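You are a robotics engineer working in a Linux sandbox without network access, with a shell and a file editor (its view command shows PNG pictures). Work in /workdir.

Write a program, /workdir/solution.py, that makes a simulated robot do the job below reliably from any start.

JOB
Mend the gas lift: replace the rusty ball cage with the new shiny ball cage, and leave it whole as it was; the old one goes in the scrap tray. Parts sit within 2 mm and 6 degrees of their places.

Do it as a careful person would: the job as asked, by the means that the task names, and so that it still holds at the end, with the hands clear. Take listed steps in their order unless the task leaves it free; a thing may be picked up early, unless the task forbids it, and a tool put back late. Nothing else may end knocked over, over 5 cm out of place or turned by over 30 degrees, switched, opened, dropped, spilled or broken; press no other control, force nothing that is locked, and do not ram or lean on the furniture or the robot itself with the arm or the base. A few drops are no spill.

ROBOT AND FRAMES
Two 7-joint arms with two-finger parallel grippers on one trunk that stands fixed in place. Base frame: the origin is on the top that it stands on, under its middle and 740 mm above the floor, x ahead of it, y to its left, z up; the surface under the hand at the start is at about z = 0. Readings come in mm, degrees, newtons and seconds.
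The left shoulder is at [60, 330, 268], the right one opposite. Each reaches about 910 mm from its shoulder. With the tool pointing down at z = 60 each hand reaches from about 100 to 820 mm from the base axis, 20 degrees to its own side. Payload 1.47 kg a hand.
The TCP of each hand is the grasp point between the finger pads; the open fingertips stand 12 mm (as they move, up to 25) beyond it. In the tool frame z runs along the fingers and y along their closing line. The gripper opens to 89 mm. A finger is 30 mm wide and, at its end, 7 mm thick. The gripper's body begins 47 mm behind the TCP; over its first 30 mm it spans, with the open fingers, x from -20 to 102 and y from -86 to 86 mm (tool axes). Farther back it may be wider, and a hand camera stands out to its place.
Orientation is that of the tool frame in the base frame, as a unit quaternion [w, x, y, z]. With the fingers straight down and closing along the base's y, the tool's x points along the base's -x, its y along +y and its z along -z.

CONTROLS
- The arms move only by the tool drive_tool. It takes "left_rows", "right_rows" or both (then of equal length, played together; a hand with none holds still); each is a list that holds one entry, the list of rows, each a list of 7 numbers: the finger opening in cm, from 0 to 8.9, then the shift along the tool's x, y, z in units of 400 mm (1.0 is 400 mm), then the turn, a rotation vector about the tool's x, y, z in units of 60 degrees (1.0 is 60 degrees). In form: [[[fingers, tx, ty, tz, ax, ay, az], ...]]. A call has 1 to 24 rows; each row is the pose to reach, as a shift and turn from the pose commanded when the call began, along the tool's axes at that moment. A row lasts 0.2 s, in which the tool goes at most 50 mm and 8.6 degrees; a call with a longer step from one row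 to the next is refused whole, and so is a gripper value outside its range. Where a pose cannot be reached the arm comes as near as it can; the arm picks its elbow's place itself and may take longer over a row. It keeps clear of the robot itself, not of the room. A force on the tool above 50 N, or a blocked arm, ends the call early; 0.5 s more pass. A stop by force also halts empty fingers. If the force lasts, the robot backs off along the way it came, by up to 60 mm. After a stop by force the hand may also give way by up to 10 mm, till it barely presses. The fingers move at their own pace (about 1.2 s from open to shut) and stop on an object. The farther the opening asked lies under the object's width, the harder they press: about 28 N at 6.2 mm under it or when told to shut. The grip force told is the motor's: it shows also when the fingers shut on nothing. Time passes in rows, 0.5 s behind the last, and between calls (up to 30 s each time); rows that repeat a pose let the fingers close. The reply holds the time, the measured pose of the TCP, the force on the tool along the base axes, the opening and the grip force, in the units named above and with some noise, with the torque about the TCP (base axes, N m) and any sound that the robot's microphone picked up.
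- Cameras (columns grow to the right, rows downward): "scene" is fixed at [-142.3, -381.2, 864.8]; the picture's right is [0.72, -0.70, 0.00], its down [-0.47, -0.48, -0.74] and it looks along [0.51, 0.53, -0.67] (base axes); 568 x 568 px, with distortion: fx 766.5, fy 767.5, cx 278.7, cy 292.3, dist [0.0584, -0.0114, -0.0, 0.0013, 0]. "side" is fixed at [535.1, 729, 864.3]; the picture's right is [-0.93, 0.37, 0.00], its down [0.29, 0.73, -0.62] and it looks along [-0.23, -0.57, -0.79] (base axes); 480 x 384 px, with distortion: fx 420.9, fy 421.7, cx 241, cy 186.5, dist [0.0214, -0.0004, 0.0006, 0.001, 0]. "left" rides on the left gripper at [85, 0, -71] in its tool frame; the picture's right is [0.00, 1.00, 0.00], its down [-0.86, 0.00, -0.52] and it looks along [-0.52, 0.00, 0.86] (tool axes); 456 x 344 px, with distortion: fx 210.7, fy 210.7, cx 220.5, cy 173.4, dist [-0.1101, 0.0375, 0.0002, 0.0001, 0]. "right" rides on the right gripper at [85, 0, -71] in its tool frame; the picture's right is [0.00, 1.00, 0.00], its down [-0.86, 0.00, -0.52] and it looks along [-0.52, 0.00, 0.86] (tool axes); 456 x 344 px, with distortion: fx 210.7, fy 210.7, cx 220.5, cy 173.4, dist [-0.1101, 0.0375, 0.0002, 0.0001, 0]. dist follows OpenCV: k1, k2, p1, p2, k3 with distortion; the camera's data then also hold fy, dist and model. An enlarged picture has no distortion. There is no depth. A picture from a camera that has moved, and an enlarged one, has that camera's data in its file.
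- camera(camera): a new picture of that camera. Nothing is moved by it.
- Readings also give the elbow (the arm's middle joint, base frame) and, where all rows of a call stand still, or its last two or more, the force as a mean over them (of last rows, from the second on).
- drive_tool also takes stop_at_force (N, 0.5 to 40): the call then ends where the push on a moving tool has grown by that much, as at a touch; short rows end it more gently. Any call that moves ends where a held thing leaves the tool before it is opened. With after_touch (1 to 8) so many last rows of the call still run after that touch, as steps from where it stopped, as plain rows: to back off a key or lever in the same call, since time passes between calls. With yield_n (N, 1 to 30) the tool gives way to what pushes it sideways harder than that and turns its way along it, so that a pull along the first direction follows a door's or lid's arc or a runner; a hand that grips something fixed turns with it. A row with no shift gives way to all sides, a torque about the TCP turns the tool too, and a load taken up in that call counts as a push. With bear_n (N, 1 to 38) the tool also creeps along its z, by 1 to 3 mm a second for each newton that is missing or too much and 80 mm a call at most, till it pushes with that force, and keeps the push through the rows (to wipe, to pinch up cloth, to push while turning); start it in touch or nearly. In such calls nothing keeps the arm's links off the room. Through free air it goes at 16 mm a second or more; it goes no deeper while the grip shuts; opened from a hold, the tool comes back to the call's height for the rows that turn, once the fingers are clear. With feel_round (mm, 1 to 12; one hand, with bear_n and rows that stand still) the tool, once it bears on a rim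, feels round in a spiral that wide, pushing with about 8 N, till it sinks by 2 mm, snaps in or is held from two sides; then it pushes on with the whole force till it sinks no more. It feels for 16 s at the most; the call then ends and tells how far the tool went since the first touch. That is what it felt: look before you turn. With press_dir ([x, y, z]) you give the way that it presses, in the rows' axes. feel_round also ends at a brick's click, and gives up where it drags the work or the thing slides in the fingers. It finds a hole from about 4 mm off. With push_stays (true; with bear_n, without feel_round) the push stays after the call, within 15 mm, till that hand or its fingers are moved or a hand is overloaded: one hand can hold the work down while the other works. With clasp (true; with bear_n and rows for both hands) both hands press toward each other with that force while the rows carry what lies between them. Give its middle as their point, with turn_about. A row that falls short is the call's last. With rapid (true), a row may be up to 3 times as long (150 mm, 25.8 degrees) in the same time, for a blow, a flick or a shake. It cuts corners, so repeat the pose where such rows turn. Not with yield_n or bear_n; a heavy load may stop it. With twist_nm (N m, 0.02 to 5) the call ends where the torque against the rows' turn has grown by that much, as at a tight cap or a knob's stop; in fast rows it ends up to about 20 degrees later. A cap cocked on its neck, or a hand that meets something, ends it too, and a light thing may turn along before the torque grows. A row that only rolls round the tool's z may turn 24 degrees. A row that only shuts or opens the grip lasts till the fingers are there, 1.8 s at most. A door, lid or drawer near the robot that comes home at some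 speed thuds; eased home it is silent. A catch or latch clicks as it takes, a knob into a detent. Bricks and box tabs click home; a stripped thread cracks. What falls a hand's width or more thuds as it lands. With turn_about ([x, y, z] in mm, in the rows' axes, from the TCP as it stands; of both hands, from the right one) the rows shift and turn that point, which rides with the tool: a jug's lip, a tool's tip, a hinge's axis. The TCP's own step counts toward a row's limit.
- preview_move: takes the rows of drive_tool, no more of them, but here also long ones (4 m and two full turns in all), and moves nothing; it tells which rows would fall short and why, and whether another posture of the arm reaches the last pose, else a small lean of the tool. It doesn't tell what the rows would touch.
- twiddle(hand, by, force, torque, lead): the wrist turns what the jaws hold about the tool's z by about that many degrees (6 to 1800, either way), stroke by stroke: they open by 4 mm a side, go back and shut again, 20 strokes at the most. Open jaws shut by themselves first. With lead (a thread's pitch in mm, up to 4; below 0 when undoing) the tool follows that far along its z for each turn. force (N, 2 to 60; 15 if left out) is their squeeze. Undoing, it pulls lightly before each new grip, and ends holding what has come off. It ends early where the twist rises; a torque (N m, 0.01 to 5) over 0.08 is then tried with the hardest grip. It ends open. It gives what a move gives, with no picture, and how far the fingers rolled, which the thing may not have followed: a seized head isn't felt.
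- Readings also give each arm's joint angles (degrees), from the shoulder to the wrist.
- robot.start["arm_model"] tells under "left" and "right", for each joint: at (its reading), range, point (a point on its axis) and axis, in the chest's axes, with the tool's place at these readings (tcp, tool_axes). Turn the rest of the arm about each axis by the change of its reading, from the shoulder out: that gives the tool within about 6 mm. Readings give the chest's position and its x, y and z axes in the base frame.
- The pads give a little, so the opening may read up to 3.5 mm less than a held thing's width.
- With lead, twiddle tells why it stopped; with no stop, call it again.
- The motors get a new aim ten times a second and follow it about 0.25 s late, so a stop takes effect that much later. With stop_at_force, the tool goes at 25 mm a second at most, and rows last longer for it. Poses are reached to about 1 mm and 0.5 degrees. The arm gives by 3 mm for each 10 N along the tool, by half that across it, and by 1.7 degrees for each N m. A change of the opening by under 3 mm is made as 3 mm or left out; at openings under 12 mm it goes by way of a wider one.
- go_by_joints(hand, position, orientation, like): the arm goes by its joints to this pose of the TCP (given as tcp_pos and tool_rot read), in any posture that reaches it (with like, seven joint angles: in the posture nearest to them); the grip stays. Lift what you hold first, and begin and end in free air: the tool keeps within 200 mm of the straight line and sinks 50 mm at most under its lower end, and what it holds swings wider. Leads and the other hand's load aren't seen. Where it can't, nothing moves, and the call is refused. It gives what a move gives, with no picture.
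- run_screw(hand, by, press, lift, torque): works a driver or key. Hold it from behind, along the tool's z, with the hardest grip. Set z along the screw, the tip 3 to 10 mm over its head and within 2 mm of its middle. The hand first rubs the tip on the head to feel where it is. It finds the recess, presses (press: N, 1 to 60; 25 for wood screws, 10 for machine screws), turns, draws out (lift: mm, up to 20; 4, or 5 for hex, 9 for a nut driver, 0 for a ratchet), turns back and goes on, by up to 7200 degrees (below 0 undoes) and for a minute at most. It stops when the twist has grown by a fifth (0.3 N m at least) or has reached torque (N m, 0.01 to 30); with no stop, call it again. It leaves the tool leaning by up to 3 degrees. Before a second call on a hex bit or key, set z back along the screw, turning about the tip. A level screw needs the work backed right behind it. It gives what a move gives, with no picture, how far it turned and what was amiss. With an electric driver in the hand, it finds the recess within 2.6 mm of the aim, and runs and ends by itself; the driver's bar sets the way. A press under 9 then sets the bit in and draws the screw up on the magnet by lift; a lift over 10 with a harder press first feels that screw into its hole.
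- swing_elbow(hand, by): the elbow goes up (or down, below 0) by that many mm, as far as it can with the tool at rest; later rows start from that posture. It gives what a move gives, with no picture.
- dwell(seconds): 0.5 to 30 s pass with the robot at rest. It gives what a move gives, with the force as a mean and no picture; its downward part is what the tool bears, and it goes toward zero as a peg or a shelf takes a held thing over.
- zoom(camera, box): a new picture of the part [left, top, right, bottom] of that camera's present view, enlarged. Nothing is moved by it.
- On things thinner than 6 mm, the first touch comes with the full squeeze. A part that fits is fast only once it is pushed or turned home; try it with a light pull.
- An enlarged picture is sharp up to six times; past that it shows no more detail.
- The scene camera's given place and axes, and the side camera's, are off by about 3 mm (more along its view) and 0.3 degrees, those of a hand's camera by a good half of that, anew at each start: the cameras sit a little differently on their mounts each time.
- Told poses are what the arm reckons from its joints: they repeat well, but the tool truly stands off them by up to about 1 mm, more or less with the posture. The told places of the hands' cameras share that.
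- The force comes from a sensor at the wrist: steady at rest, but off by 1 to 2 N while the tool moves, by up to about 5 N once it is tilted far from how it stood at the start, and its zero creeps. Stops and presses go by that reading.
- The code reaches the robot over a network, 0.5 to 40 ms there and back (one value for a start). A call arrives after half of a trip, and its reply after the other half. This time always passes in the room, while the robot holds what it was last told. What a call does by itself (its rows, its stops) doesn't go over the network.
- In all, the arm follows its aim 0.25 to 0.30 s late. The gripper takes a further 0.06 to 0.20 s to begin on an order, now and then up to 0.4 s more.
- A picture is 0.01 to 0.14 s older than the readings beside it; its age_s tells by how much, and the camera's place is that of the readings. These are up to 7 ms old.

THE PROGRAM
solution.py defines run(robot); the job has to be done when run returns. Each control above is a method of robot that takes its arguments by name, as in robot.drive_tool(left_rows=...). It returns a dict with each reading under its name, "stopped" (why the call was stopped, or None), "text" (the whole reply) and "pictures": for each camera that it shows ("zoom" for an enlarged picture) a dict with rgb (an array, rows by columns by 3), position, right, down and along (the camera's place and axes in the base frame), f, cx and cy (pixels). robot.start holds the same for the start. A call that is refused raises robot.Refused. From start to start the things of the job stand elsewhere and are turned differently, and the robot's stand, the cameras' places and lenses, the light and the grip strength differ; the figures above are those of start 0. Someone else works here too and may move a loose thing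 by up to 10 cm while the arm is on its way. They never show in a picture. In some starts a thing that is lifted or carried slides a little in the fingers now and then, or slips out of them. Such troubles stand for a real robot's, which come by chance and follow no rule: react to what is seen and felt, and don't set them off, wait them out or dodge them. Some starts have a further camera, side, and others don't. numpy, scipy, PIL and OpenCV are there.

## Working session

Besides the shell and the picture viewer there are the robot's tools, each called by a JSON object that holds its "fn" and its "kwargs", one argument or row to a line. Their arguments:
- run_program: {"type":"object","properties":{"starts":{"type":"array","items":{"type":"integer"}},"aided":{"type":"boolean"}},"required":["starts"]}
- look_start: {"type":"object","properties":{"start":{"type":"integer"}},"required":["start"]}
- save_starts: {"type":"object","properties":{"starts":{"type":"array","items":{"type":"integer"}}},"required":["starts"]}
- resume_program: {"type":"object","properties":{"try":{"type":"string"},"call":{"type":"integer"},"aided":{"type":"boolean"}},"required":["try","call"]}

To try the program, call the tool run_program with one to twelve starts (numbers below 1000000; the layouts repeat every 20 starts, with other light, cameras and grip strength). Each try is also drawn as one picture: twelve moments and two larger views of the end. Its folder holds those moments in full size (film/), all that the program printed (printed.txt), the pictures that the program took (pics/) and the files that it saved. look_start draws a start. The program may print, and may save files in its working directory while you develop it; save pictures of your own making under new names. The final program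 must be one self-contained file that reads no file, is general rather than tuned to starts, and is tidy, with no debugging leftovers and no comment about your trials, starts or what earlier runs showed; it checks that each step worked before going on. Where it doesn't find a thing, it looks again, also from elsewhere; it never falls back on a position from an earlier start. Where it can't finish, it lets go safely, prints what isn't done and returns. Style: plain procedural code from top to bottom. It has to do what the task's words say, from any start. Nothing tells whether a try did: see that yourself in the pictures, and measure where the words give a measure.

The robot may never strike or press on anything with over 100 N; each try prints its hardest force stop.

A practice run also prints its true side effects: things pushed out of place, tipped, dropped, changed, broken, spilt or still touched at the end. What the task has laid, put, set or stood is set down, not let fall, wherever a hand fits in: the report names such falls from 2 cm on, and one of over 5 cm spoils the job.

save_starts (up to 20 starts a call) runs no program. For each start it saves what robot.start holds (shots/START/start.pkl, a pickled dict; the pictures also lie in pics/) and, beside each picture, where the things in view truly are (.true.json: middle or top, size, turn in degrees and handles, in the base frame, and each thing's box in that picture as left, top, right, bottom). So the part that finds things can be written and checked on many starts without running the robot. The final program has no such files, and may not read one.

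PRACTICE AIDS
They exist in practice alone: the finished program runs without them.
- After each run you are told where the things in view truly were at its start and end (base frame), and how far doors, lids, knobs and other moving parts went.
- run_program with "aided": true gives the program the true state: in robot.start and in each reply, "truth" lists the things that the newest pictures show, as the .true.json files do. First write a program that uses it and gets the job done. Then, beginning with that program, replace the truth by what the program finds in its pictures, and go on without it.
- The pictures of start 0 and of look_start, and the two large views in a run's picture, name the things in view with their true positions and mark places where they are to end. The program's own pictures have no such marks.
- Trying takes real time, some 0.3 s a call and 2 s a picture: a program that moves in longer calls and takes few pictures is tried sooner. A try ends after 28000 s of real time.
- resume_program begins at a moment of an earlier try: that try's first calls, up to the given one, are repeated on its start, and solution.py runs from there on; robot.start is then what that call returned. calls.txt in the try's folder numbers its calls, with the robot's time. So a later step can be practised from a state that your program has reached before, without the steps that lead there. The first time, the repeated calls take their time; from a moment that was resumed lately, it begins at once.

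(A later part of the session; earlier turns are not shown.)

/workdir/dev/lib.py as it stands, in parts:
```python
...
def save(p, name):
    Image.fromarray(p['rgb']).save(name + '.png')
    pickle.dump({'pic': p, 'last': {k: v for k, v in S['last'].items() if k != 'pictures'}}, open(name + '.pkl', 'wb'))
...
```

{"fn": "run_program", "kwargs": {
  "starts": [0,1,4,5,7,8],
  "aided": true
}}

```text
start 0: the program ran to its end; ended at 70 s after 51 calls; force stops 0; side effects: none; picture: runs/008_start0/film.png
truly, at the start (base frame, mm): shiny ball cage middle [305.0, 20.0, 25.0], turned -90.0 degrees; lift tube middle [375.0, 150.0, 107.0], turned -90.0 degrees; end washer middle [375.0, 150.0, 171.0], turned -90.0 degrees; retaining cap middle [375.0, 150.0, 183.0], turned -90.0 degrees; scrap tray top [425.0, -164.0, 4.0], turned -92.0 degrees; scrap tray middle [425.0, -164.0, 13.0], turned -92.0 degrees; leaflet middle [638.0, 270.0, 133.0], turned -97.0 degrees
truly, at the end (base frame, mm): rubber buffer middle [375.0, 150.0, 145.0], turned -89.0 degrees; bearing race middle [375.0, 150.0, 156.0], turned -89.0 degrees; shiny ball cage middle [305.0, 20.0, 25.0], turned -90.0 degrees; bearing race middle [254.0, 261.0, 19.0], turned -90.0 degrees; lift tube middle [255.0, 151.0, 63.0], turned -90.0 degrees; end washer middle [255.0, 151.0, 127.0], turned -90.0 degrees; retaining cap middle [255.0, 261.0, 9.0], turned -90.0 degrees; rusty ball cage middle [413.0, -91.0, 3.0], turned -52.0 degrees; scrap tray top [425.0, -164.0, 4.0], turned -92.0 degrees; leaflet middle [638.0, 270.0, 133.0], turned -97.0 degrees
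61.1  38.3] rot=[ 0.11 -0.11  0.  ] F=[ 0.2 -0.3  0.1] T=[0.05, 0.03, 0.01] gap=35.5 gf=0.1 stop=
[52.6]  right p=[254.6 260.2 239.6] rot=[ 0.11 -0.11  0.  ] F=[ 0.3 -0.1  0.4] T=[0.03, 0.03, 0.02] gap=35.5 gf=0.0 stop=
[54.1] rusty right p=[374.2 150.1 239.9] rot=[0.23 0.   0.11] F=[0.  0.2 0.3] T=[-0.04, 0.0, 0.0] gap=32.9 gf=0.0 stop=
[57.4] at right p=[374.6 150.1 183. ] rot=[ 0.11 -0.11  0.  ] F=[ 0.1 -0.3  0.3] T=[0.04, 0.02, 0.02] gap=32.9 gf=0.0 stop=
[58.7] grip right p=[374.5 150.1 183. ] rot=[ 0.11 -0.11  0.  ] F=[ 0.  -0.2  0.3] T=[0.02, 0.01, 0.02] gap=23.7 gf=27.9 stop=
[60.3] up right p=[374.7 150.4 220.3] rot=[ 0.11 -0.11  0.  ] F=[ 0.1 -0.4 -0.2] T=[0.06, 0.01, 0.01] gap=23.7 gf=27.7 stop=
    W scrap tray [425.0, -164.0, 13.0] -92.0 0
[63.2] carry right p=[ 419.7 -133.3  219.5] rot=[0.23 0.   0.11] F=[ 0.1 -0.3  0.2] T=[0.04, 0.03, 0.02] gap=0.0 gf=22.8 stop=stopped in row 12 (right hand): the held thing left the tool
      >> heard: thud
LOST
[68.1]  right p=[ 418.9 -133.4  349.3] rot=[0.23 0.34 0.11] F=[ 0.2 -0.2 -0.1] T=[0.03, 0.03, 0.01] gap=87.7 gf=0.0 stop=
[70.0]  right p=[334.  119.6 350.7] rot=[0.11 0.23 0.11] F=[ 0.5 -0.1  0. ] T=[0.01, 0.05, 0.0] gap=88.8 gf=0.0 stop=
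    T rubber buffer [375.0, 150.0, 145.0] [21.0, 21.0, 20.0] -89.0 0 [135.0, 155.0]
    T bearing race [375.0, 150.0, 156.0] [26.0, 26.0, 2.0] -89.0 0 [155.0, 158.0]
    T shiny ball cage [305.0, 20.0, 25.0] [24.0, 24.0, 6.0] -90.0 0 [22.0, 28.0]
    T bearing race [254.0, 261.0, 19.0] [26.0, 26.0, 2.0] -90.0 0 [18.0, 20.0]
    T lift tube [255.0, 151.0, 63.0] [50.0, 50.0, 125.0] -90.0 0 [0.0, 125.0]
    T end washer [255.0, 151.0, 127.0] [34.0, 34.0, 3.0] -90.0 0 [125.0, 128.0]
    T retaining cap [255.0, 261.0, 9.0] [20.0, 20.0, 18.0] -90.0 0 [0.0, 18.0]
    T rusty ball cage [413.0, -91.0, 3.0] [24.0, 24.0, 6.0] -52.0 0 [0.0, 6.0]
    T rubber buffer [375.0, 150.0, 145.0] [21.0, 21.0, 20.0] -89.0 0 [135.0, 155.0]
    T bearing race [375.0, 150.0, 156.0] [26.0, 26.0, 2.0] -89.0 0 [155.0, 158.0]
    T shiny ball cage [305.0, 20.0, 25.0] [24.0, 24.0, 6.0] -90.0 0 [22.0, 28.0]
    T bearing race [254.0, 261.0, 19.0] [26.0, 26.0, 2.0] -90.0 0 [18.0, 20.0]
    T lift tube [255.0, 151.0, 63.0] [50.0, 50.0, 125.0] -90.0 0 [0.0, 125.0]
    T end washer [255.0, 151.0, 127.0] [34.0, 34.0, 3.0] -90.0 0 [125.0, 128.0]
    T retaining cap [255.0, 261.0, 9.0] [20.0, 20.0, 18.0] -90.0 0 [0.0, 18.0]
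    T rusty ball cage [413.0, -91.0, 3.0] [24.0, 24.0, 6.0] -52.0 0 [0.0, 6.0]

start 1: the program ran to its end; ended at 161 s after 125 calls; force stops 0; side effects: none; picture: runs/008_start1/film.png
truly, at the start (base frame, mm): shiny ball cage middle [305.0, -30.0, 25.0], turned -90.0 degrees; lift tube middle [375.0, 100.0, 107.0], turned -90.0 degrees; end washer middle [375.0, 100.0, 171.0], turned -90.0 degrees; retaining cap middle [375.0, 100.0, 183.0], turned -90.0 degrees; scrap tray top [238.0, -118.0, 4.0], turned 93.0 degrees; leaflet middle [570.0, 87.0, 133.0], turned -75.0 degrees; scrap tray middle [238.0, -118.0, 13.0], turned 93.0 degrees
truly, at the end (base frame, mm): shiny ball cage middle [375.0, 100.0, 160.0], turned -90.0 degrees; lift tube middle [375.0, 100.0, 107.0], turned -90.0 degrees; end washer middle [375.0, 100.0, 171.0], turned -90.0 degrees; retaining cap middle [375.0, 100.0, 183.0], turned -90.0 degrees; rusty ball cage middle [237.0, -118.0, 7.0], turned -90.0 degrees; scrap tray top [238.0, -118.0, 4.0], turned 93.0 degrees; leaflet middle [570.0, 87.0, 133.0], turned -75.0 degrees; scrap tray middle [238.0, -118.0, 13.0], turned 93.0 degrees
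.3] rot=[ 0.   -0.11  0.  ] F=[-0.2 -0.3 -0.2] T=[0.05, -0.04, 0.01] gap=19.9 gf=27.9 stop=
[142.9] carry right p=[374.9  99.9 225.3] rot=[ 0.   -0.11  0.  ] F=[ 0.  -0.4  0. ] T=[0.05, 0.0, 0.0] gap=19.9 gf=28.0 stop=
[145.2] cap touch right p=[375.  100.4 202.6] rot=[ 0.   -0.11  0.  ] F=[ 0.  -0.3  0.4] T=[0.04, 0.02, 0.0] gap=19.9 gf=28.0 stop=stopped in row 8 (right hand): the force on the tool changed
[145.9] push right p=[375.1 100.3 202.6] rot=[ 0.   -0.11  0.  ] F=[ 0.  -0.3  0.1] T=[0.05, 0.02, 0.0] gap=19.9 gf=27.6 stop=
[147.2] push right p=[375.1 100.4 202.6] rot=[ 0.   -0.23  0.  ] F=[-0.1 -0.6  2.4] T=[0.02, 0.04, 0.0] gap=19.9 gf=27.7 stop=
[148.3] push right p=[375.1 100.5 202.5] rot=[ 0.11 -0.23  0.  ] F=[-1.1 -2.   5.7] T=[0.01, 0.06, 0.01] gap=19.9 gf=28.2 stop=
[149.6] push right p=[375.1 100.5 202.4] rot=[ 0.11 -0.23  0.  ] F=[-1.7 -2.9  7.3] T=[-0.01, 0.08, 0.01] gap=19.9 gf=27.7 stop=
[150.8] push right p=[375.1 100.6 202.4] rot=[ 0.11 -0.23  0.  ] F=[-2.2 -3.6  9. ] T=[-0.04, 0.09, 0.01] gap=19.9 gf=28.0 stop=
[151.9] push right p=[374.9 100.2 201.2] rot=[ 0.   -0.23  0.  ] F=[-2.8 -4.5 11.1] T=[-0.09, 0.13, 0.01] gap=19.9 gf=27.7 stop=
      >> heard: snap
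[153.2] push right p=[374.9 100.2 201.2] rot=[ 0.11 -0.23  0.  ] F=[-4.  -6.  14.3] T=[-0.1, 0.14, -0.01] gap=19.9 gf=27.8 stop=
[154.6] pull right p=[374.9 100.2 201.2] rot=[ 0.11 -0.23  0.  ] F=[-0.7 -1.4  4.5] T=[0.02, 0.04, -0.01] gap=19.9 gf=28.2 stop=
[155.8] pull right p=[374.9 100.2 201.2] rot=[ 0.11 -0.23  0.  ] F=[ 0.7  0.6 -1.9] T=[0.07, -0.01, -0.02] gap=19.9 gf=28.3 stop=
[156.9] back right p=[374.9 100.2 201.2] rot=[ 0.11 -0.23  0.  ] F=[-0.4 -1.2  2.3] T=[0.04, 0.03, -0.02] gap=19.9 gf=27.9 stop=
[158.1] grip right p=[374.5 100.1 200.3] rot=[ 0.11 -0.23  0.  ] F=[ 0.2 -0.1  0. ] T=[0.01, 0.04, 0.01] gap=30.0 gf=0.1 stop=
[159.1]  right p=[375.  100.2 244.9] rot=[ 0.11 -0.23  0.  ] F=[-0.3  0.3 -0.4] T=[-0.04, -0.04, 0.0] gap=30.0 gf=0.0 stop=
[160.4]  right p=[334.6  70.3 349.7] rot=[ 0.23 -0.34  0.  ] F=[ 0.  -0.3 -0.1] T=[0.03, 0.0, 0.0] gap=30.0 gf=0.0 stop=
    T shiny ball cage [375.0, 100.0, 160.0] [24.0, 24.0, 6.0] -90.0 0 [157.0, 163.0]
    T lift tube [375.0, 100.0, 107.0] [50.0, 50.0, 125.0] -90.0 0 [45.0, 170.0]
    T end washer [375.0, 100.0, 171.0] [34.0, 34.0, 3.0] -90.0 0 [170.0, 173.0]
    T retaining cap [375.0, 100.0, 183.0] [20.0, 20.0, 18.0] -90.0 0 [174.0, 192.0]
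    T rusty ball cage [237.0, -118.0, 7.0] [24.0, 24.0, 6.0] -90.0 0 [4.0, 10.0]

start 4: the program ran to its end; ended at 20 s after 12 calls; force stops 0; side effects: pressed on glass screen with the arm or base; picture: runs/008_start4/film.png
truly, at the start (base frame, mm): shiny ball cage middle [305.0, -180.0, 25.0], turned -90.0 degrees; lift tube middle [375.0, -50.0, 107.0], turned -90.0 degrees; end washer middle [375.0, -50.0, 171.0], turned -90.0 degrees; retaining cap middle [375.0, -50.0, 183.0], turned -90.0 degrees; scrap tray top [265.0, -317.0, 4.0], turned -75.0 degrees; leaflet middle [568.0, 60.0, 133.0], turned -87.0 degrees; scrap tray middle [265.0, -317.0, 13.0], turned -75.0 degrees; sticky notes middle [665.0, -500.0, 5.0], turned -98.0 degrees
truly, at the end (base frame, mm): shiny ball cage middle [305.0, -180.0, 25.0], turned -90.0 degrees; lift tube middle [375.0, -50.0, 107.0], turned -90.0 degrees; end washer middle [375.0, -50.0, 171.0], turned -90.0 degrees; retaining cap middle [375.0, -50.0, 183.0], turned -90.0 degrees; scrap tray top [265.0, -317.0, 4.0], turned -75.0 degrees; leaflet middle [568.0, 60.0, 133.0], turned -87.0 degrees; scrap tray middle [265.0, -317.0, 13.0], turned -75.0 degrees
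69 -0.8 ] F=[ 1.5 -0.9 -0.9] T=[0.05, 0.17, 0.01] gap=88.8 gf=0.0 stop=stopped in row 13 (left hand): the arm was blocked (forearm 
      >> the left forearm leant on something, up to 206 N
      >> hardest press of base, trunk or arm so far: 206 N
      >> stops so far: 1
[7.4]  right p=[336.3 -80.5 350.1] rot=[ 0.11  0.11 -0.11] F=[ 0.2  0.5 -0.2] T=[-0.07, 0.03, 0.0] gap=88.8 gf=0.0 stop=
      >> hardest press of base, trunk or arm so far: 206 N
      >> stops so far: 1
    T shiny ball cage [305.0, -180.0, 25.0] [24.0, 24.0, 6.0] -90.0 0 [22.0, 28.0]
    T lift tube [375.0, -50.0, 107.0] [50.0, 50.0, 125.0] -90.0 0 [45.0, 170.0]
    T end washer [375.0, -50.0, 171.0] [34.0, 34.0, 3.0] -90.0 0 [170.0, 173.0]
    T retaining cap [375.0, -50.0, 183.0] [20.0, 20.0, 18.0] -90.0 0 [174.0, 192.0]
[10.1] cap right p=[375.2 -49.9 245.2] rot=[-0.11  0.   -0.11] F=[ 0.2  0.2 -0.3] T=[-0.02, 0.02, 0.0] gap=30.0 gf=0.1 stop=
      >> hardest press of base, trunk or arm so far: 206 N
      >> stops so far: 1
[12.1] at right p=[374.7 -49.6 215.1] rot=[-0.11 -0.11 -0.11] F=[-0.1  0.2 -0.3] T=[-0.04, -0.01, 0.0] gap=30.0 gf=0.1 stop=
      >> hardest press of base, trunk or arm so far: 206 N
      >> stops so far: 1
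[13.7] grip right p=[374.6 -49.5 215.7] rot=[-0.11  0.   -0.11] F=[-0.1  0.   1.9] T=[-0.04, 0.02, 0.01] gap=0.0 gf=21.3 stop=
      >> hardest press of base, trunk or arm so far: 206 N
      >> stops so far: 1
LOST
[18.6]  right p=[375.  -50.4 350.5] rot=[0.11 0.   0.  ] F=[ 0.   0.5 -0.4] T=[-0.07, 0.01, 0.0] gap=86.8 gf=0.1 stop=
      >> hardest press of base, trunk or arm so far: 206 N
      >> stops so far: 1
[19.7]  right p=[335.6 -80.4 350. ] rot=[0.23 0.   0.  ] F=[ 0.4  0.6 -0.3] T=[-0.09, 0.06, 0.0] gap=88.4 gf=0.1 stop=
      >> hardest press of base, trunk or arm so far: 206 N
      >> stops so far: 1
    T shiny ball cage [305.0, -180.0, 25.0] [24.0, 24.0, 6.0] -90.0 0 [22.0, 28.0]
    T lift tube [375.0, -50.0, 107.0] [50.0, 50.0, 125.0] -90.0 0 [45.0, 170.0]
    T end washer [375.0, -50.0, 171.0] [34.0, 34.0, 3.0] -90.0 0 [170.0, 173.0]
    T retaining cap [375.0, -50.0, 183.0] [20.0, 20.0, 18.0] -90.0 0 [174.0, 192.0]
    T shiny ball cage [305.0, -180.0, 25.0] [24.0, 24.0, 6.0] -90.0 0 [22.0, 28.0]
    T lift tube [375.0, -50.0, 107.0] [50.0, 50.0, 125.0] -90.0 0 [45.0, 170.0]
    T end washer [375.0, -50.0, 171.0] [34.0, 34.0, 3.0] -90.0 0 [170.0, 173.0]
    T retaining cap [375.0, -50.0, 183.0] [20.0, 20.0, 18.0] -90.0 0 [174.0, 192.0]

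start 5: the program ran to its end; ended at 153 s after 125 calls; force stops 0; side effects: none; picture: runs/008_start5/film.png
truly, at the start (base frame, mm): shiny ball cage middle [305.0, -130.0, 25.0], turned -90.0 degrees; lift tube middle [375.0, 0.0, 107.0], turned -90.0 degrees; end washer middle [375.0, 0.0, 171.0], turned -90.0 degrees; retaining cap middle [375.0, 0.0, 183.0], turned -90.0 degrees; scrap tray top [481.0, -171.0, 4.0], turned -94.0 degrees; leaflet middle [556.0, 127.0, 133.0], turned -93.0 degrees; scrap tray middle [481.0, -171.0, 13.0], turned -94.0 degrees
truly, at the end (base frame, mm): shiny ball cage middle [375.0, 0.0, 160.0], turned -90.0 degrees; lift tube middle [375.0, 0.0, 107.0], turned -90.0 degrees; end washer middle [375.0, 0.0, 171.0], turned -91.0 degrees; retaining cap middle [375.0, 0.0, 183.0], turned -89.0 degrees; rusty ball cage middle [482.0, -171.0, 7.0], turned -90.0 degrees; scrap tray top [482.0, -170.0, 4.0], turned -94.0 degrees; leaflet middle [556.0, 127.0, 133.0], turned -93.0 degrees; scrap tray middle [482.0, -170.0, 13.0], turned -94.0 degrees
3] T=[-0.03, -0.05, 0.02] gap=20.0 gf=27.9 stop=
      >> head pan, tilt: [-14.5, 57.2]
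[140.3] push right p=[375.3  -0.3 202.4] rot=[ 0.   -0.11  0.11] F=[-1.  -0.7  1.7] T=[-0.02, -0.08, 0.01] gap=20.0 gf=27.5 stop=
      >> head pan, tilt: [-14.5, 57.2]
[141.4] push right p=[375.2   0.1 201.9] rot=[ 0.   -0.23  0.11] F=[-1.8 -1.4  3.8] T=[-0.02, -0.08, 0.02] gap=20.0 gf=28.1 stop=
      >> head pan, tilt: [-14.5, 57.2]
[142.6] push right p=[375.2   0.1 201.7] rot=[ 0.   -0.23  0.11] F=[-2.6 -2.   5.8] T=[-0.05, -0.07, 0.02] gap=20.0 gf=28.2 stop=
      >> head pan, tilt: [-14.5, 57.2]
[143.7] push right p=[375.3   0.1 201.6] rot=[ 0.   -0.23  0.11] F=[-3.2 -2.9  7.7] T=[-0.06, -0.05, 0.01] gap=20.0 gf=27.5 stop=
      >> head pan, tilt: [-14.5, 57.2]
[144.9] push right p=[375.5  -0.2 200.3] rot=[ 0.   -0.23  0.11] F=[-4.1 -4.3  9.9] T=[-0.12, -0.05, 0.01] gap=20.0 gf=27.6 stop=
      >> head pan, tilt: [-14.5, 57.2]
      >> heard: snap
[146.0] push right p=[375.5  -0.2 200.3] rot=[ 0.   -0.23  0.  ] F=[-4.8 -4.8 11.8] T=[-0.12, 0.0, 0.0] gap=20.0 gf=27.8 stop=
      >> head pan, tilt: [-14.5, 57.2]
[147.6] pull right p=[375.6  -0.3 200.3] rot=[ 0.11 -0.23  0.11] F=[-0.7 -0.1  0.6] T=[0.04, -0.11, 0.03] gap=20.0 gf=28.0 stop=
      >> head pan, tilt: [-14.5, 57.2]
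[148.9] pull right p=[375.5  -0.3 200.4] rot=[ 0.   -0.23  0.11] F=[ 1.1  2.  -5.9] T=[0.07, -0.2, 0.02] gap=20.0 gf=27.3 stop=
      >> head pan, tilt: [-14.5, 57.2]
[150.1] back right p=[375.6  -0.3 200.4] rot=[ 0.11 -0.23  0.  ] F=[-0.6  0.  -3.1] T=[0.06, -0.12, -0.01] gap=20.0 gf=28.0 stop=
      >> head pan, tilt: [-14.5, 57.2]
[151.0] grip right p=[375.    0.5 201.6] rot=[0. 0. 0.] F=[-0.8  0.2  0.2] T=[-0.04, -0.11, 0.01] gap=30.0 gf=0.1 stop=
      >> head pan, tilt: [-14.5, 57.2]
[152.0]  right p=[374.6  -0.1 245.3] rot=[0. 0. 0.] F=[ 0.1 -0.1 -0.1] T=[0.01, 0.0, -0.01] gap=30.0 gf=0.0 stop=
      >> head pan, tilt: [-14.5, 57.2]
[153.2]  right p=[335.2 -30.2 350.4] rot=[ 0.11 -0.11  0.  ] F=[-0.4 -0.1  0.4] T=[0.02, -0.05, 0.0] gap=30.0 gf=0.1 stop=
      >> head pan, tilt: [-14.5, 57.2]
    T shiny ball cage [375.0, 0.0, 160.0] [24.0, 24.0, 6.0] -90.0 0 [157.0, 163.0]
    T lift tube [375.0, 0.0, 107.0] [50.0, 50.0, 125.0] -90.0 0 [45.0, 170.0]
    T end washer [375.0, 0.0, 171.0] [34.0, 34.0, 3.0] -91.0 0 [170.0, 173.0]
    T retaining cap [375.0, 0.0, 183.0] [20.0, 20.0, 18.0] -89.0 0 [174.0, 192.0]
    T rusty ball cage [482.0, -171.0, 7.0] [24.0, 24.0, 6.0] -90.0 0 [4.0, 10.0]

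start 7: the program ran to its end; ended at 158 s after 125 calls; force stops 0; side effects: none; picture: runs/008_start7/film.png
truly, at the start (base frame, mm): shiny ball cage middle [305.0, -80.0, 25.0], turned -90.0 degrees; lift tube middle [375.0, 50.0, 107.0], turned -90.0 degrees; end washer middle [375.0, 50.0, 171.0], turned -90.0 degrees; retaining cap middle [375.0, 50.0, 183.0], turned -90.0 degrees; scrap tray top [426.0, -129.0, 4.0], turned -122.0 degrees; scrap tray middle [426.0, -129.0, 13.0], turned -122.0 degrees
truly, at the end (base frame, mm): bearing race middle [427.0, -129.0, 5.0], turned -90.0 degrees; shiny ball cage middle [375.0, 50.0, 158.0], turned -102.0 degrees; lift tube middle [375.0, 50.0, 105.0], turned -90.0 degrees; end washer middle [375.0, 50.0, 169.0], turned -90.0 degrees; retaining cap middle [375.0, 50.0, 183.0], turned -109.0 degrees; rusty ball cage middle [427.0, -129.0, 10.0], turned -90.0 degrees; scrap tray top [426.0, -129.0, 4.0], turned -122.0 degrees; scrap tray middle [426.0, -129.0, 13.0], turned -122.0 degrees; leaflet middle [665.0, 134.0, 133.0], turned -91.0 degrees
p=
[140.7] carry right p=[374.7  49.9 225.3] rot=[-0.11 -0.11  0.11] F=[-0.2 -0.2 -0.1] T=[0.02, -0.03, -0.01] gap=19.6 gf=27.7 stop=
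[142.3] cap touch right p=[374.9  49.8 212.3] rot=[-0.23  0.    0.11] F=[-0.3  0.  -0.6] T=[-0.01, 0.04, -0.01] gap=19.6 gf=28.2 stop=stopped in row 5 (right hand): the force on the tool changed
[143.5] push right p=[374.7  50.1 204.1] rot=[-0.23  0.    0.  ] F=[-0.5 -0.1  0.3] T=[-0.02, -0.01, -0.01] gap=19.6 gf=28.3 stop=
[144.7] push right p=[374.7  50.2 202.1] rot=[-0.23 -0.11  0.  ] F=[-0.1  0.   0. ] T=[0.0, -0.01, 0.0] gap=19.6 gf=28.2 stop=
[145.8] push right p=[374.7  50.3 202. ] rot=[-0.11 -0.11  0.11] F=[-0.4 -0.4  1.9] T=[0.03, -0.01, 0.0] gap=19.6 gf=27.8 stop=
[147.0] push right p=[374.8  50.4 201.9] rot=[-0.11 -0.11  0.11] F=[-1.9 -1.6  6.1] T=[-0.04, -0.01, 0.0] gap=19.6 gf=27.7 stop=
[148.2] push right p=[374.8  50.5 201.8] rot=[-0.11 -0.11  0.  ] F=[-2.6 -2.8  8. ] T=[-0.02, 0.01, 0.0] gap=19.6 gf=27.4 stop=
[149.3] push right p=[374.8  50.5 201.7] rot=[-0.11 -0.11  0.  ] F=[-2.9 -3.4  9.4] T=[-0.07, 0.05, 0.0] gap=19.6 gf=28.0 stop=
[150.5] push right p=[374.3  49.9 200.6] rot=[-0.11 -0.11 -0.11] F=[-5.2 -5.9 12. ] T=[-0.04, 0.01, -0.07] gap=19.6 gf=28.2 stop=
      >> heard: snap
[151.8] pull right p=[374.3  49.8 200.6] rot=[-0.23 -0.11 -0.11] F=[-0.1  0.1  0.6] T=[0.08, -0.05, -0.11] gap=19.6 gf=27.9 stop=
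[153.0] pull right p=[374.3  49.8 200.7] rot=[-0.11  0.   -0.11] F=[ 1.3  2.5 -4.7] T=[0.11, -0.06, -0.08] gap=19.6 gf=28.1 stop=
[154.2] back right p=[374.3  49.8 200.8] rot=[-0.11  0.   -0.11] F=[ 0.2  0.5 -2.4] T=[0.04, -0.04, -0.07] gap=19.6 gf=27.4 stop=
[155.3] grip right p=[374.4  50.1 202. ] rot=[-0.11 -0.11 -0.11] F=[ 0.  -0.2  0.1] T=[0.02, 0.0, -0.01] gap=29.7 gf=0.1 stop=
[156.3]  right p=[374.6  49.4 246.1] rot=[-0.11 -0.11 -0.11] F=[-0.2 -0.3  0.2] T=[0.04, -0.02, 0.0] gap=29.7 gf=0.1 stop=
[157.5]  right p=[335.1  19.7 350.9] rot=[ 0.   -0.23 -0.11] F=[ 0.  -0.3  0.1] T=[0.04, 0.0, -0.01] gap=29.7 gf=0.1 stop=
    T bearing race [427.0, -129.0, 5.0] [26.0, 26.0, 2.0] -90.0 0 [4.0, 7.0]
    T shiny ball cage [375.0, 50.0, 158.0] [24.0, 24.0, 6.0] -102.0 0 [155.0, 161.0]
    T lift tube [375.0, 50.0, 105.0] [50.0, 50.0, 125.0] -90.0 0 [42.0, 167.0]
    T end washer [375.0, 50.0, 169.0] [34.0, 34.0, 3.0] -90.0 0 [167.0, 170.0]
    T retaining cap [375.0, 50.0, 183.0] [20.0, 20.0, 18.0] -109.0 0 [174.0, 192.0]
    T rusty ball cage [427.0, -129.0, 10.0] [24.0, 24.0, 6.0] -90.0 0 [7.0, 13.0]

start 8: the program ran to its end; ended at 155 s after 125 calls; force stops 0; side effects: none; picture: runs/008_start8/film.png
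truly, at the start (base frame, mm): shiny ball cage middle [305.0, -130.0, 25.0], turned -90.0 degrees; lift tube middle [375.0, 0.0, 107.0], turned -90.0 degrees; end washer middle [375.0, 0.0, 171.0], turned -90.0 degrees; retaining cap middle [375.0, 0.0, 183.0], turned -90.0 degrees; scrap tray top [390.0, -247.0, 4.0], turned -52.0 degrees; leaflet middle [627.0, 104.0, 133.0], turned -80.0 degrees; scrap tray middle [390.0, -247.0, 13.0], turned -52.0 degrees
truly, at the end (base frame, mm): shiny ball cage middle [375.0, 0.0, 160.0], turned -90.0 degrees; lift tube middle [375.0, 0.0, 107.0], turned -91.0 degrees; end washer middle [375.0, 0.0, 171.0], turned -91.0 degrees; retaining cap middle [375.0, 0.0, 183.0], turned -90.0 degrees; rusty ball cage middle [390.0, -247.0, 7.0], turned -90.0 degrees; scrap tray top [390.0, -247.0, 4.0], turned -52.0 degrees; scrap tray middle [390.0, -247.0, 13.0], turned -52.0 degrees; leaflet middle [627.0, 104.0, 133.0], turned -80.0 degrees
, 0.0] gap=20.1 gf=28.0 stop=
[136.1] rise right p=[254.5 109.8 225.6] rot=[-0.11  0.11  0.  ] F=[0.1 0.  0. ] T=[0.02, 0.01, 0.01] gap=20.1 gf=27.7 stop=
[138.1] carry right p=[374.9  -0.4 224.6] rot=[0.   0.11 0.  ] F=[-0.1 -0.1  0.2] T=[-0.01, -0.01, 0.01] gap=20.1 gf=28.0 stop=
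[139.7] cap touch right p=[374.8   0.4 213.2] rot=[-0.11  0.11  0.  ] F=[-0.5 -0.7  0.8] T=[0.0, 0.01, 0.01] gap=20.1 gf=27.9 stop=stopped in row 5 (right hand): the force on the tool changed
[140.9] push right p=[374.8   0.4 203. ] rot=[-0.11  0.11  0.  ] F=[ 0.  -0.3  0.1] T=[0.01, 0.03, 0.0] gap=20.1 gf=28.3 stop=
[142.1] push right p=[374.9   0.4 202.3] rot=[0.   0.11 0.  ] F=[-0.3 -0.4  2. ] T=[-0.01, 0.02, 0.0] gap=20.1 gf=27.9 stop=
[143.2] push right p=[375.    0.4 202.3] rot=[0. 0. 0.] F=[-1.1 -1.1  4.5] T=[-0.02, 0.02, 0.0] gap=20.1 gf=28.0 stop=
[144.4] push right p=[375.    0.4 202.2] rot=[0. 0. 0.] F=[-1.8 -1.8  6.2] T=[-0.06, 0.03, 0.0] gap=20.1 gf=28.8 stop=
[145.6] push right p=[375.1   0.5 202.1] rot=[0. 0. 0.] F=[-3.3 -3.1  9.7] T=[-0.09, 0.05, 0.0] gap=20.1 gf=27.6 stop=
[146.7] push right p=[374.5   0.  201. ] rot=[0.   0.11 0.  ] F=[-4.3 -4.4 11.1] T=[-0.11, 0.11, 0.0] gap=20.1 gf=27.5 stop=
      >> heard: snap
[147.9] push right p=[374.5   0.  200.9] rot=[0.   0.11 0.  ] F=[-4.8 -4.7 13.4] T=[-0.14, 0.11, 0.01] gap=20.1 gf=28.2 stop=
[149.2] pull right p=[374.5   0.  200.9] rot=[0.   0.11 0.  ] F=[-0.6 -0.2  2.9] T=[-0.04, 0.01, 0.01] gap=20.1 gf=28.0 stop=
[150.4] pull right p=[374.5   0.1 200.9] rot=[-0.11  0.23  0.  ] F=[-2.  -1.7 -3.9] T=[0.02, 0.0, 0.01] gap=20.1 gf=27.6 stop=
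[151.6] back right p=[374.5   0.  200.9] rot=[0.   0.11 0.  ] F=[-0.9 -0.7 -0.4] T=[-0.03, 0.03, 0.01] gap=20.1 gf=27.7 stop=
[152.7] grip right p=[374.8   0.3 201.3] rot=[0.   0.11 0.  ] F=[0.  0.2 0.3] T=[-0.03, 0.0, 0.0] gap=30.0 gf=0.0 stop=
[153.7]  right p=[374.6  -0.3 245.2] rot=[0.   0.11 0.  ] F=[-0.2  0.1  0.2] T=[-0.01, -0.02, 0.01] gap=30.0 gf=0.0 stop=
[154.9]  right p=[334.1 -29.7 350.7] rot=[ 0.11 -0.11  0.  ] F=[0.2 0.2 0.1] T=[-0.01, 0.03, 0.01] gap=30.0 gf=0.1 stop=
    T shiny ball cage [375.0, 0.0, 160.0] [24.0, 24.0, 6.0] -90.0 0 [157.0, 163.0]
    T lift tube [375.0, 0.0, 107.0] [50.0, 50.0, 125.0] -91.0 0 [45.0, 170.0]
    T end washer [375.0, 0.0, 171.0] [34.0, 34.0, 3.0] -91.0 0 [170.0, 173.0]
    T retaining cap [375.0, 0.0, 183.0] [20.0, 20.0, 18.0] -90.0 0 [174.0, 192.0]
    T rusty ball cage [390.0, -247.0, 7.0] [24.0, 24.0, 6.0] -90.0 0 [4.0, 10.0]
```

```bash
cd /workdir; head -3 runs/008_start4/printed.txt | cut -c1-250; grep -A4 ' rusty right' runs/008_start7/printed.txt | cut -c1-150;  grep -A4 ' race right' runs/008_start7/printed.txt | cut -c1-150; python3 -c "
import pickle
for s in range(20):
    d=pickle.load(open(f'shots/{s}/start.pkl','rb'))
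    print(s,d['left_joint angles'],d['left_elbow'],d['right_elbow'])
from PIL import Image
import glob
f=sorted(glob.glob('runs/008_start4/film/*'))
ims=[Image.open(x).convert('RGB') for x in [f[3],'runs/008_start4/lostS.png','shots/4/pics/000_side.png','runs/008_start7/rusty_held.png','shots/10/pics/000_scene.png','shots/14/pics/000_scene.png']]
W=Image.new('RGB',(568*3,568*2))
for i,im in enumerate(ims): W.paste(im,((i%3)*568,(i//3)*568))
W.save('pics/a.png')
"
```

```text
[3.9]  left p=[261.7 448.6 409.8] rot=[-0.11  0.69 -0.8 ] F=[ 1.5 -0.9 -0.9] T=[0.05, 0.17, 0.01] gap=88.8 gf=0.0 stop=stopped in row 13 (left hand): the arm was blocked (forearm 
      >> the left forearm leant on something, up to 206 N
      >> hardest press of base, trunk or arm so far: 206 N
[58.1] rusty right p=[374.8  49.5 239.8] rot=[0.11 0.11 0.11] F=[-0.4 -0.1 -0.5] T=[0.02, -0.06, 0.0] gap=35.6 gf=0.1 stop=
[61.4] at right p=[374.6  49.6 182.1] rot=[0.   0.11 0.11] F=[-0.4 -0.2 -0.4] T=[0.02, -0.06, -0.01] gap=35.6 gf=0.1 stop=
[62.8] grip right p=[374.5  49.7 183.2] rot=[0.   0.11 0.11] F=[-0.4 -0.4 -0.2] T=[0.05, -0.06, -0.01] gap=23.7 gf=27.7 stop=
[64.3] up right p=[374.9  49.8 219.9] rot=[0.   0.11 0.11] F=[-0.3 -0.2 -0.5] T=[0.03, -0.05, 0.0] gap=23.7 gf=27.6 stop=
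    W scrap tray [426.0, -129.0, 13.0] -122.0 0
[39.2] race right p=[374.1  50.2 239.7] rot=[0.   0.11 0.11] F=[-0.1  0.  -0.1] T=[0.0, -0.03, 0.0] gap=35.6 gf=0.0 stop=
[43.4] at right p=[374.4  50.3 184.7] rot=[0.   0.11 0.11] F=[-0.3  0.1  0.3] T=[-0.01, -0.04, 0.0] gap=35.6 gf=0.1 stop=
[44.7] grip right p=[374.5  50.3 184.8] rot=[0.   0.11 0.11] F=[ 0.  -0.2  0.7] T=[0.03, -0.02, 0.0] gap=26.0 gf=27.9 stop=
[46.3] up right p=[374.6  50.2 220.3] rot=[0.   0.   0.11] F=[-0.1 -0.2 -0.3] T=[0.03, -0.02, -0.01] gap=26.0 gf=27.5 stop=
[49.1] carry right p=[254.9 159.7 220.1] rot=[0.   0.11 0.11] F=[ 0.1  0.  -0.5] T=[0.01, 0.02, 0.0] gap=25.5 gf=27.3 stop=
0 [68.0, -33.0, -27.0, 114.8, -14.4, 95.1, -136.3] [37.1, 450.8, 539.0] [47.1, -362.1, 564.1]
1 [62.0, -24.3, -22.5, 106.3, -9.1, 96.3, -139.7] [42.0, 406.9, 555.1] [51.3, -347.1, 565.0]
2 [47.2, -13.4, -9.1, 98.8, -2.1, 94.4, -141.8] [54.1, 348.0, 564.9] [10.1, -465.1, 529.0]
3 [44.1, -9.2, -5.7, 89.6, -0.9, 99.6, -141.8] [66.8, 330.9, 565.9] [15.8, -473.2, 525.0]
4 [39.4, -15.0, 7.9, 104.6, 2.1, 90.2, -133.0] [36.1, 341.0, 565.2] [70.1, -249.1, 554.1]
5 [30.9, -4.3, 7.6, 80.2, 0.6, 104.1, -141.4] [82.1, 309.0, 563.9] [6.9, -481.8, 518.1]
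6 [45.9, -11.6, -8.6, 90.4, -1.8, 101.1, -142.8] [59.8, 341.0, 565.1] [31.9, -468.1, 530.0]
7 [29.1, -13.5, 4.5, 93.9, 1.1, 99.6, -146.4] [43.0, 335.0, 564.9] [51.0, -381.0, 560.9]
8 [25.0, 1.2, 7.5, 83.4, -0.2, 95.4, -147.6] [110.0, 298.8, 560.0] [2.0, -487.1, 514.1]
9 [63.2, -23.0, -23.3, 111.1, -8.9, 90.2, -138.5] [47.0, 402.0, 556.9] [34.1, -461.9, 534.0]
10 [-40.4, -35.1, 11.1, 109.9, 6.6, 104.5, 150.6] [-29.9, 241.0, 536.8] [82.1, -298.0, 563.0]
11 [60.0, -27.9, -21.5, 109.0, -9.9, 97.0, -140.5] [29.9, 421.1, 549.9] [50.0, -363.9, 563.9]
12 [62.5, -27.3, -23.4, 112.7, -10.4, 92.7, -138.8] [36.0, 420.7, 550.0] [49.9, -427.1, 548.8]
13 [51.8, -25.4, -16.1, 103.9, -6.9, 100.6, -144.1] [21.9, 401.8, 554.1] [51.8, -378.0, 562.0]
14 [43.5, -16.7, -6.6, 110.4, -1.9, 86.2, -142.8] [39.1, 358.1, 563.9] [54.1, -420.1, 551.8]
15 [58.3, -47.3, -19.1, 111.9, -15.1, 113.1, -140.9] [-21.1, 492.8, 503.0] [108.1, -281.9, 557.9]
16 [57.0, -40.4, -20.6, 118.7, -13.4, 99.6, -141.2] [-7.0, 467.9, 522.9] [85.1, -308.0, 563.9]
17 [33.8, -6.3, 3.6, 82.5, 0.4, 103.9, -142.5] [75.0, 316.3, 564.9] [33.2, -526.0, 490.0]
18 [51.1, -14.7, -12.2, 105.8, -3.1, 88.6, -140.6] [53.1, 356.2, 564.0] [28.8, -472.0, 528.1]
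19 [-54.0, -24.4, 23.1, 112.6, 9.3, 90.0, 147.1] [31.0, 254.9, 555.0] [86.8, -291.9, 562.2]
```

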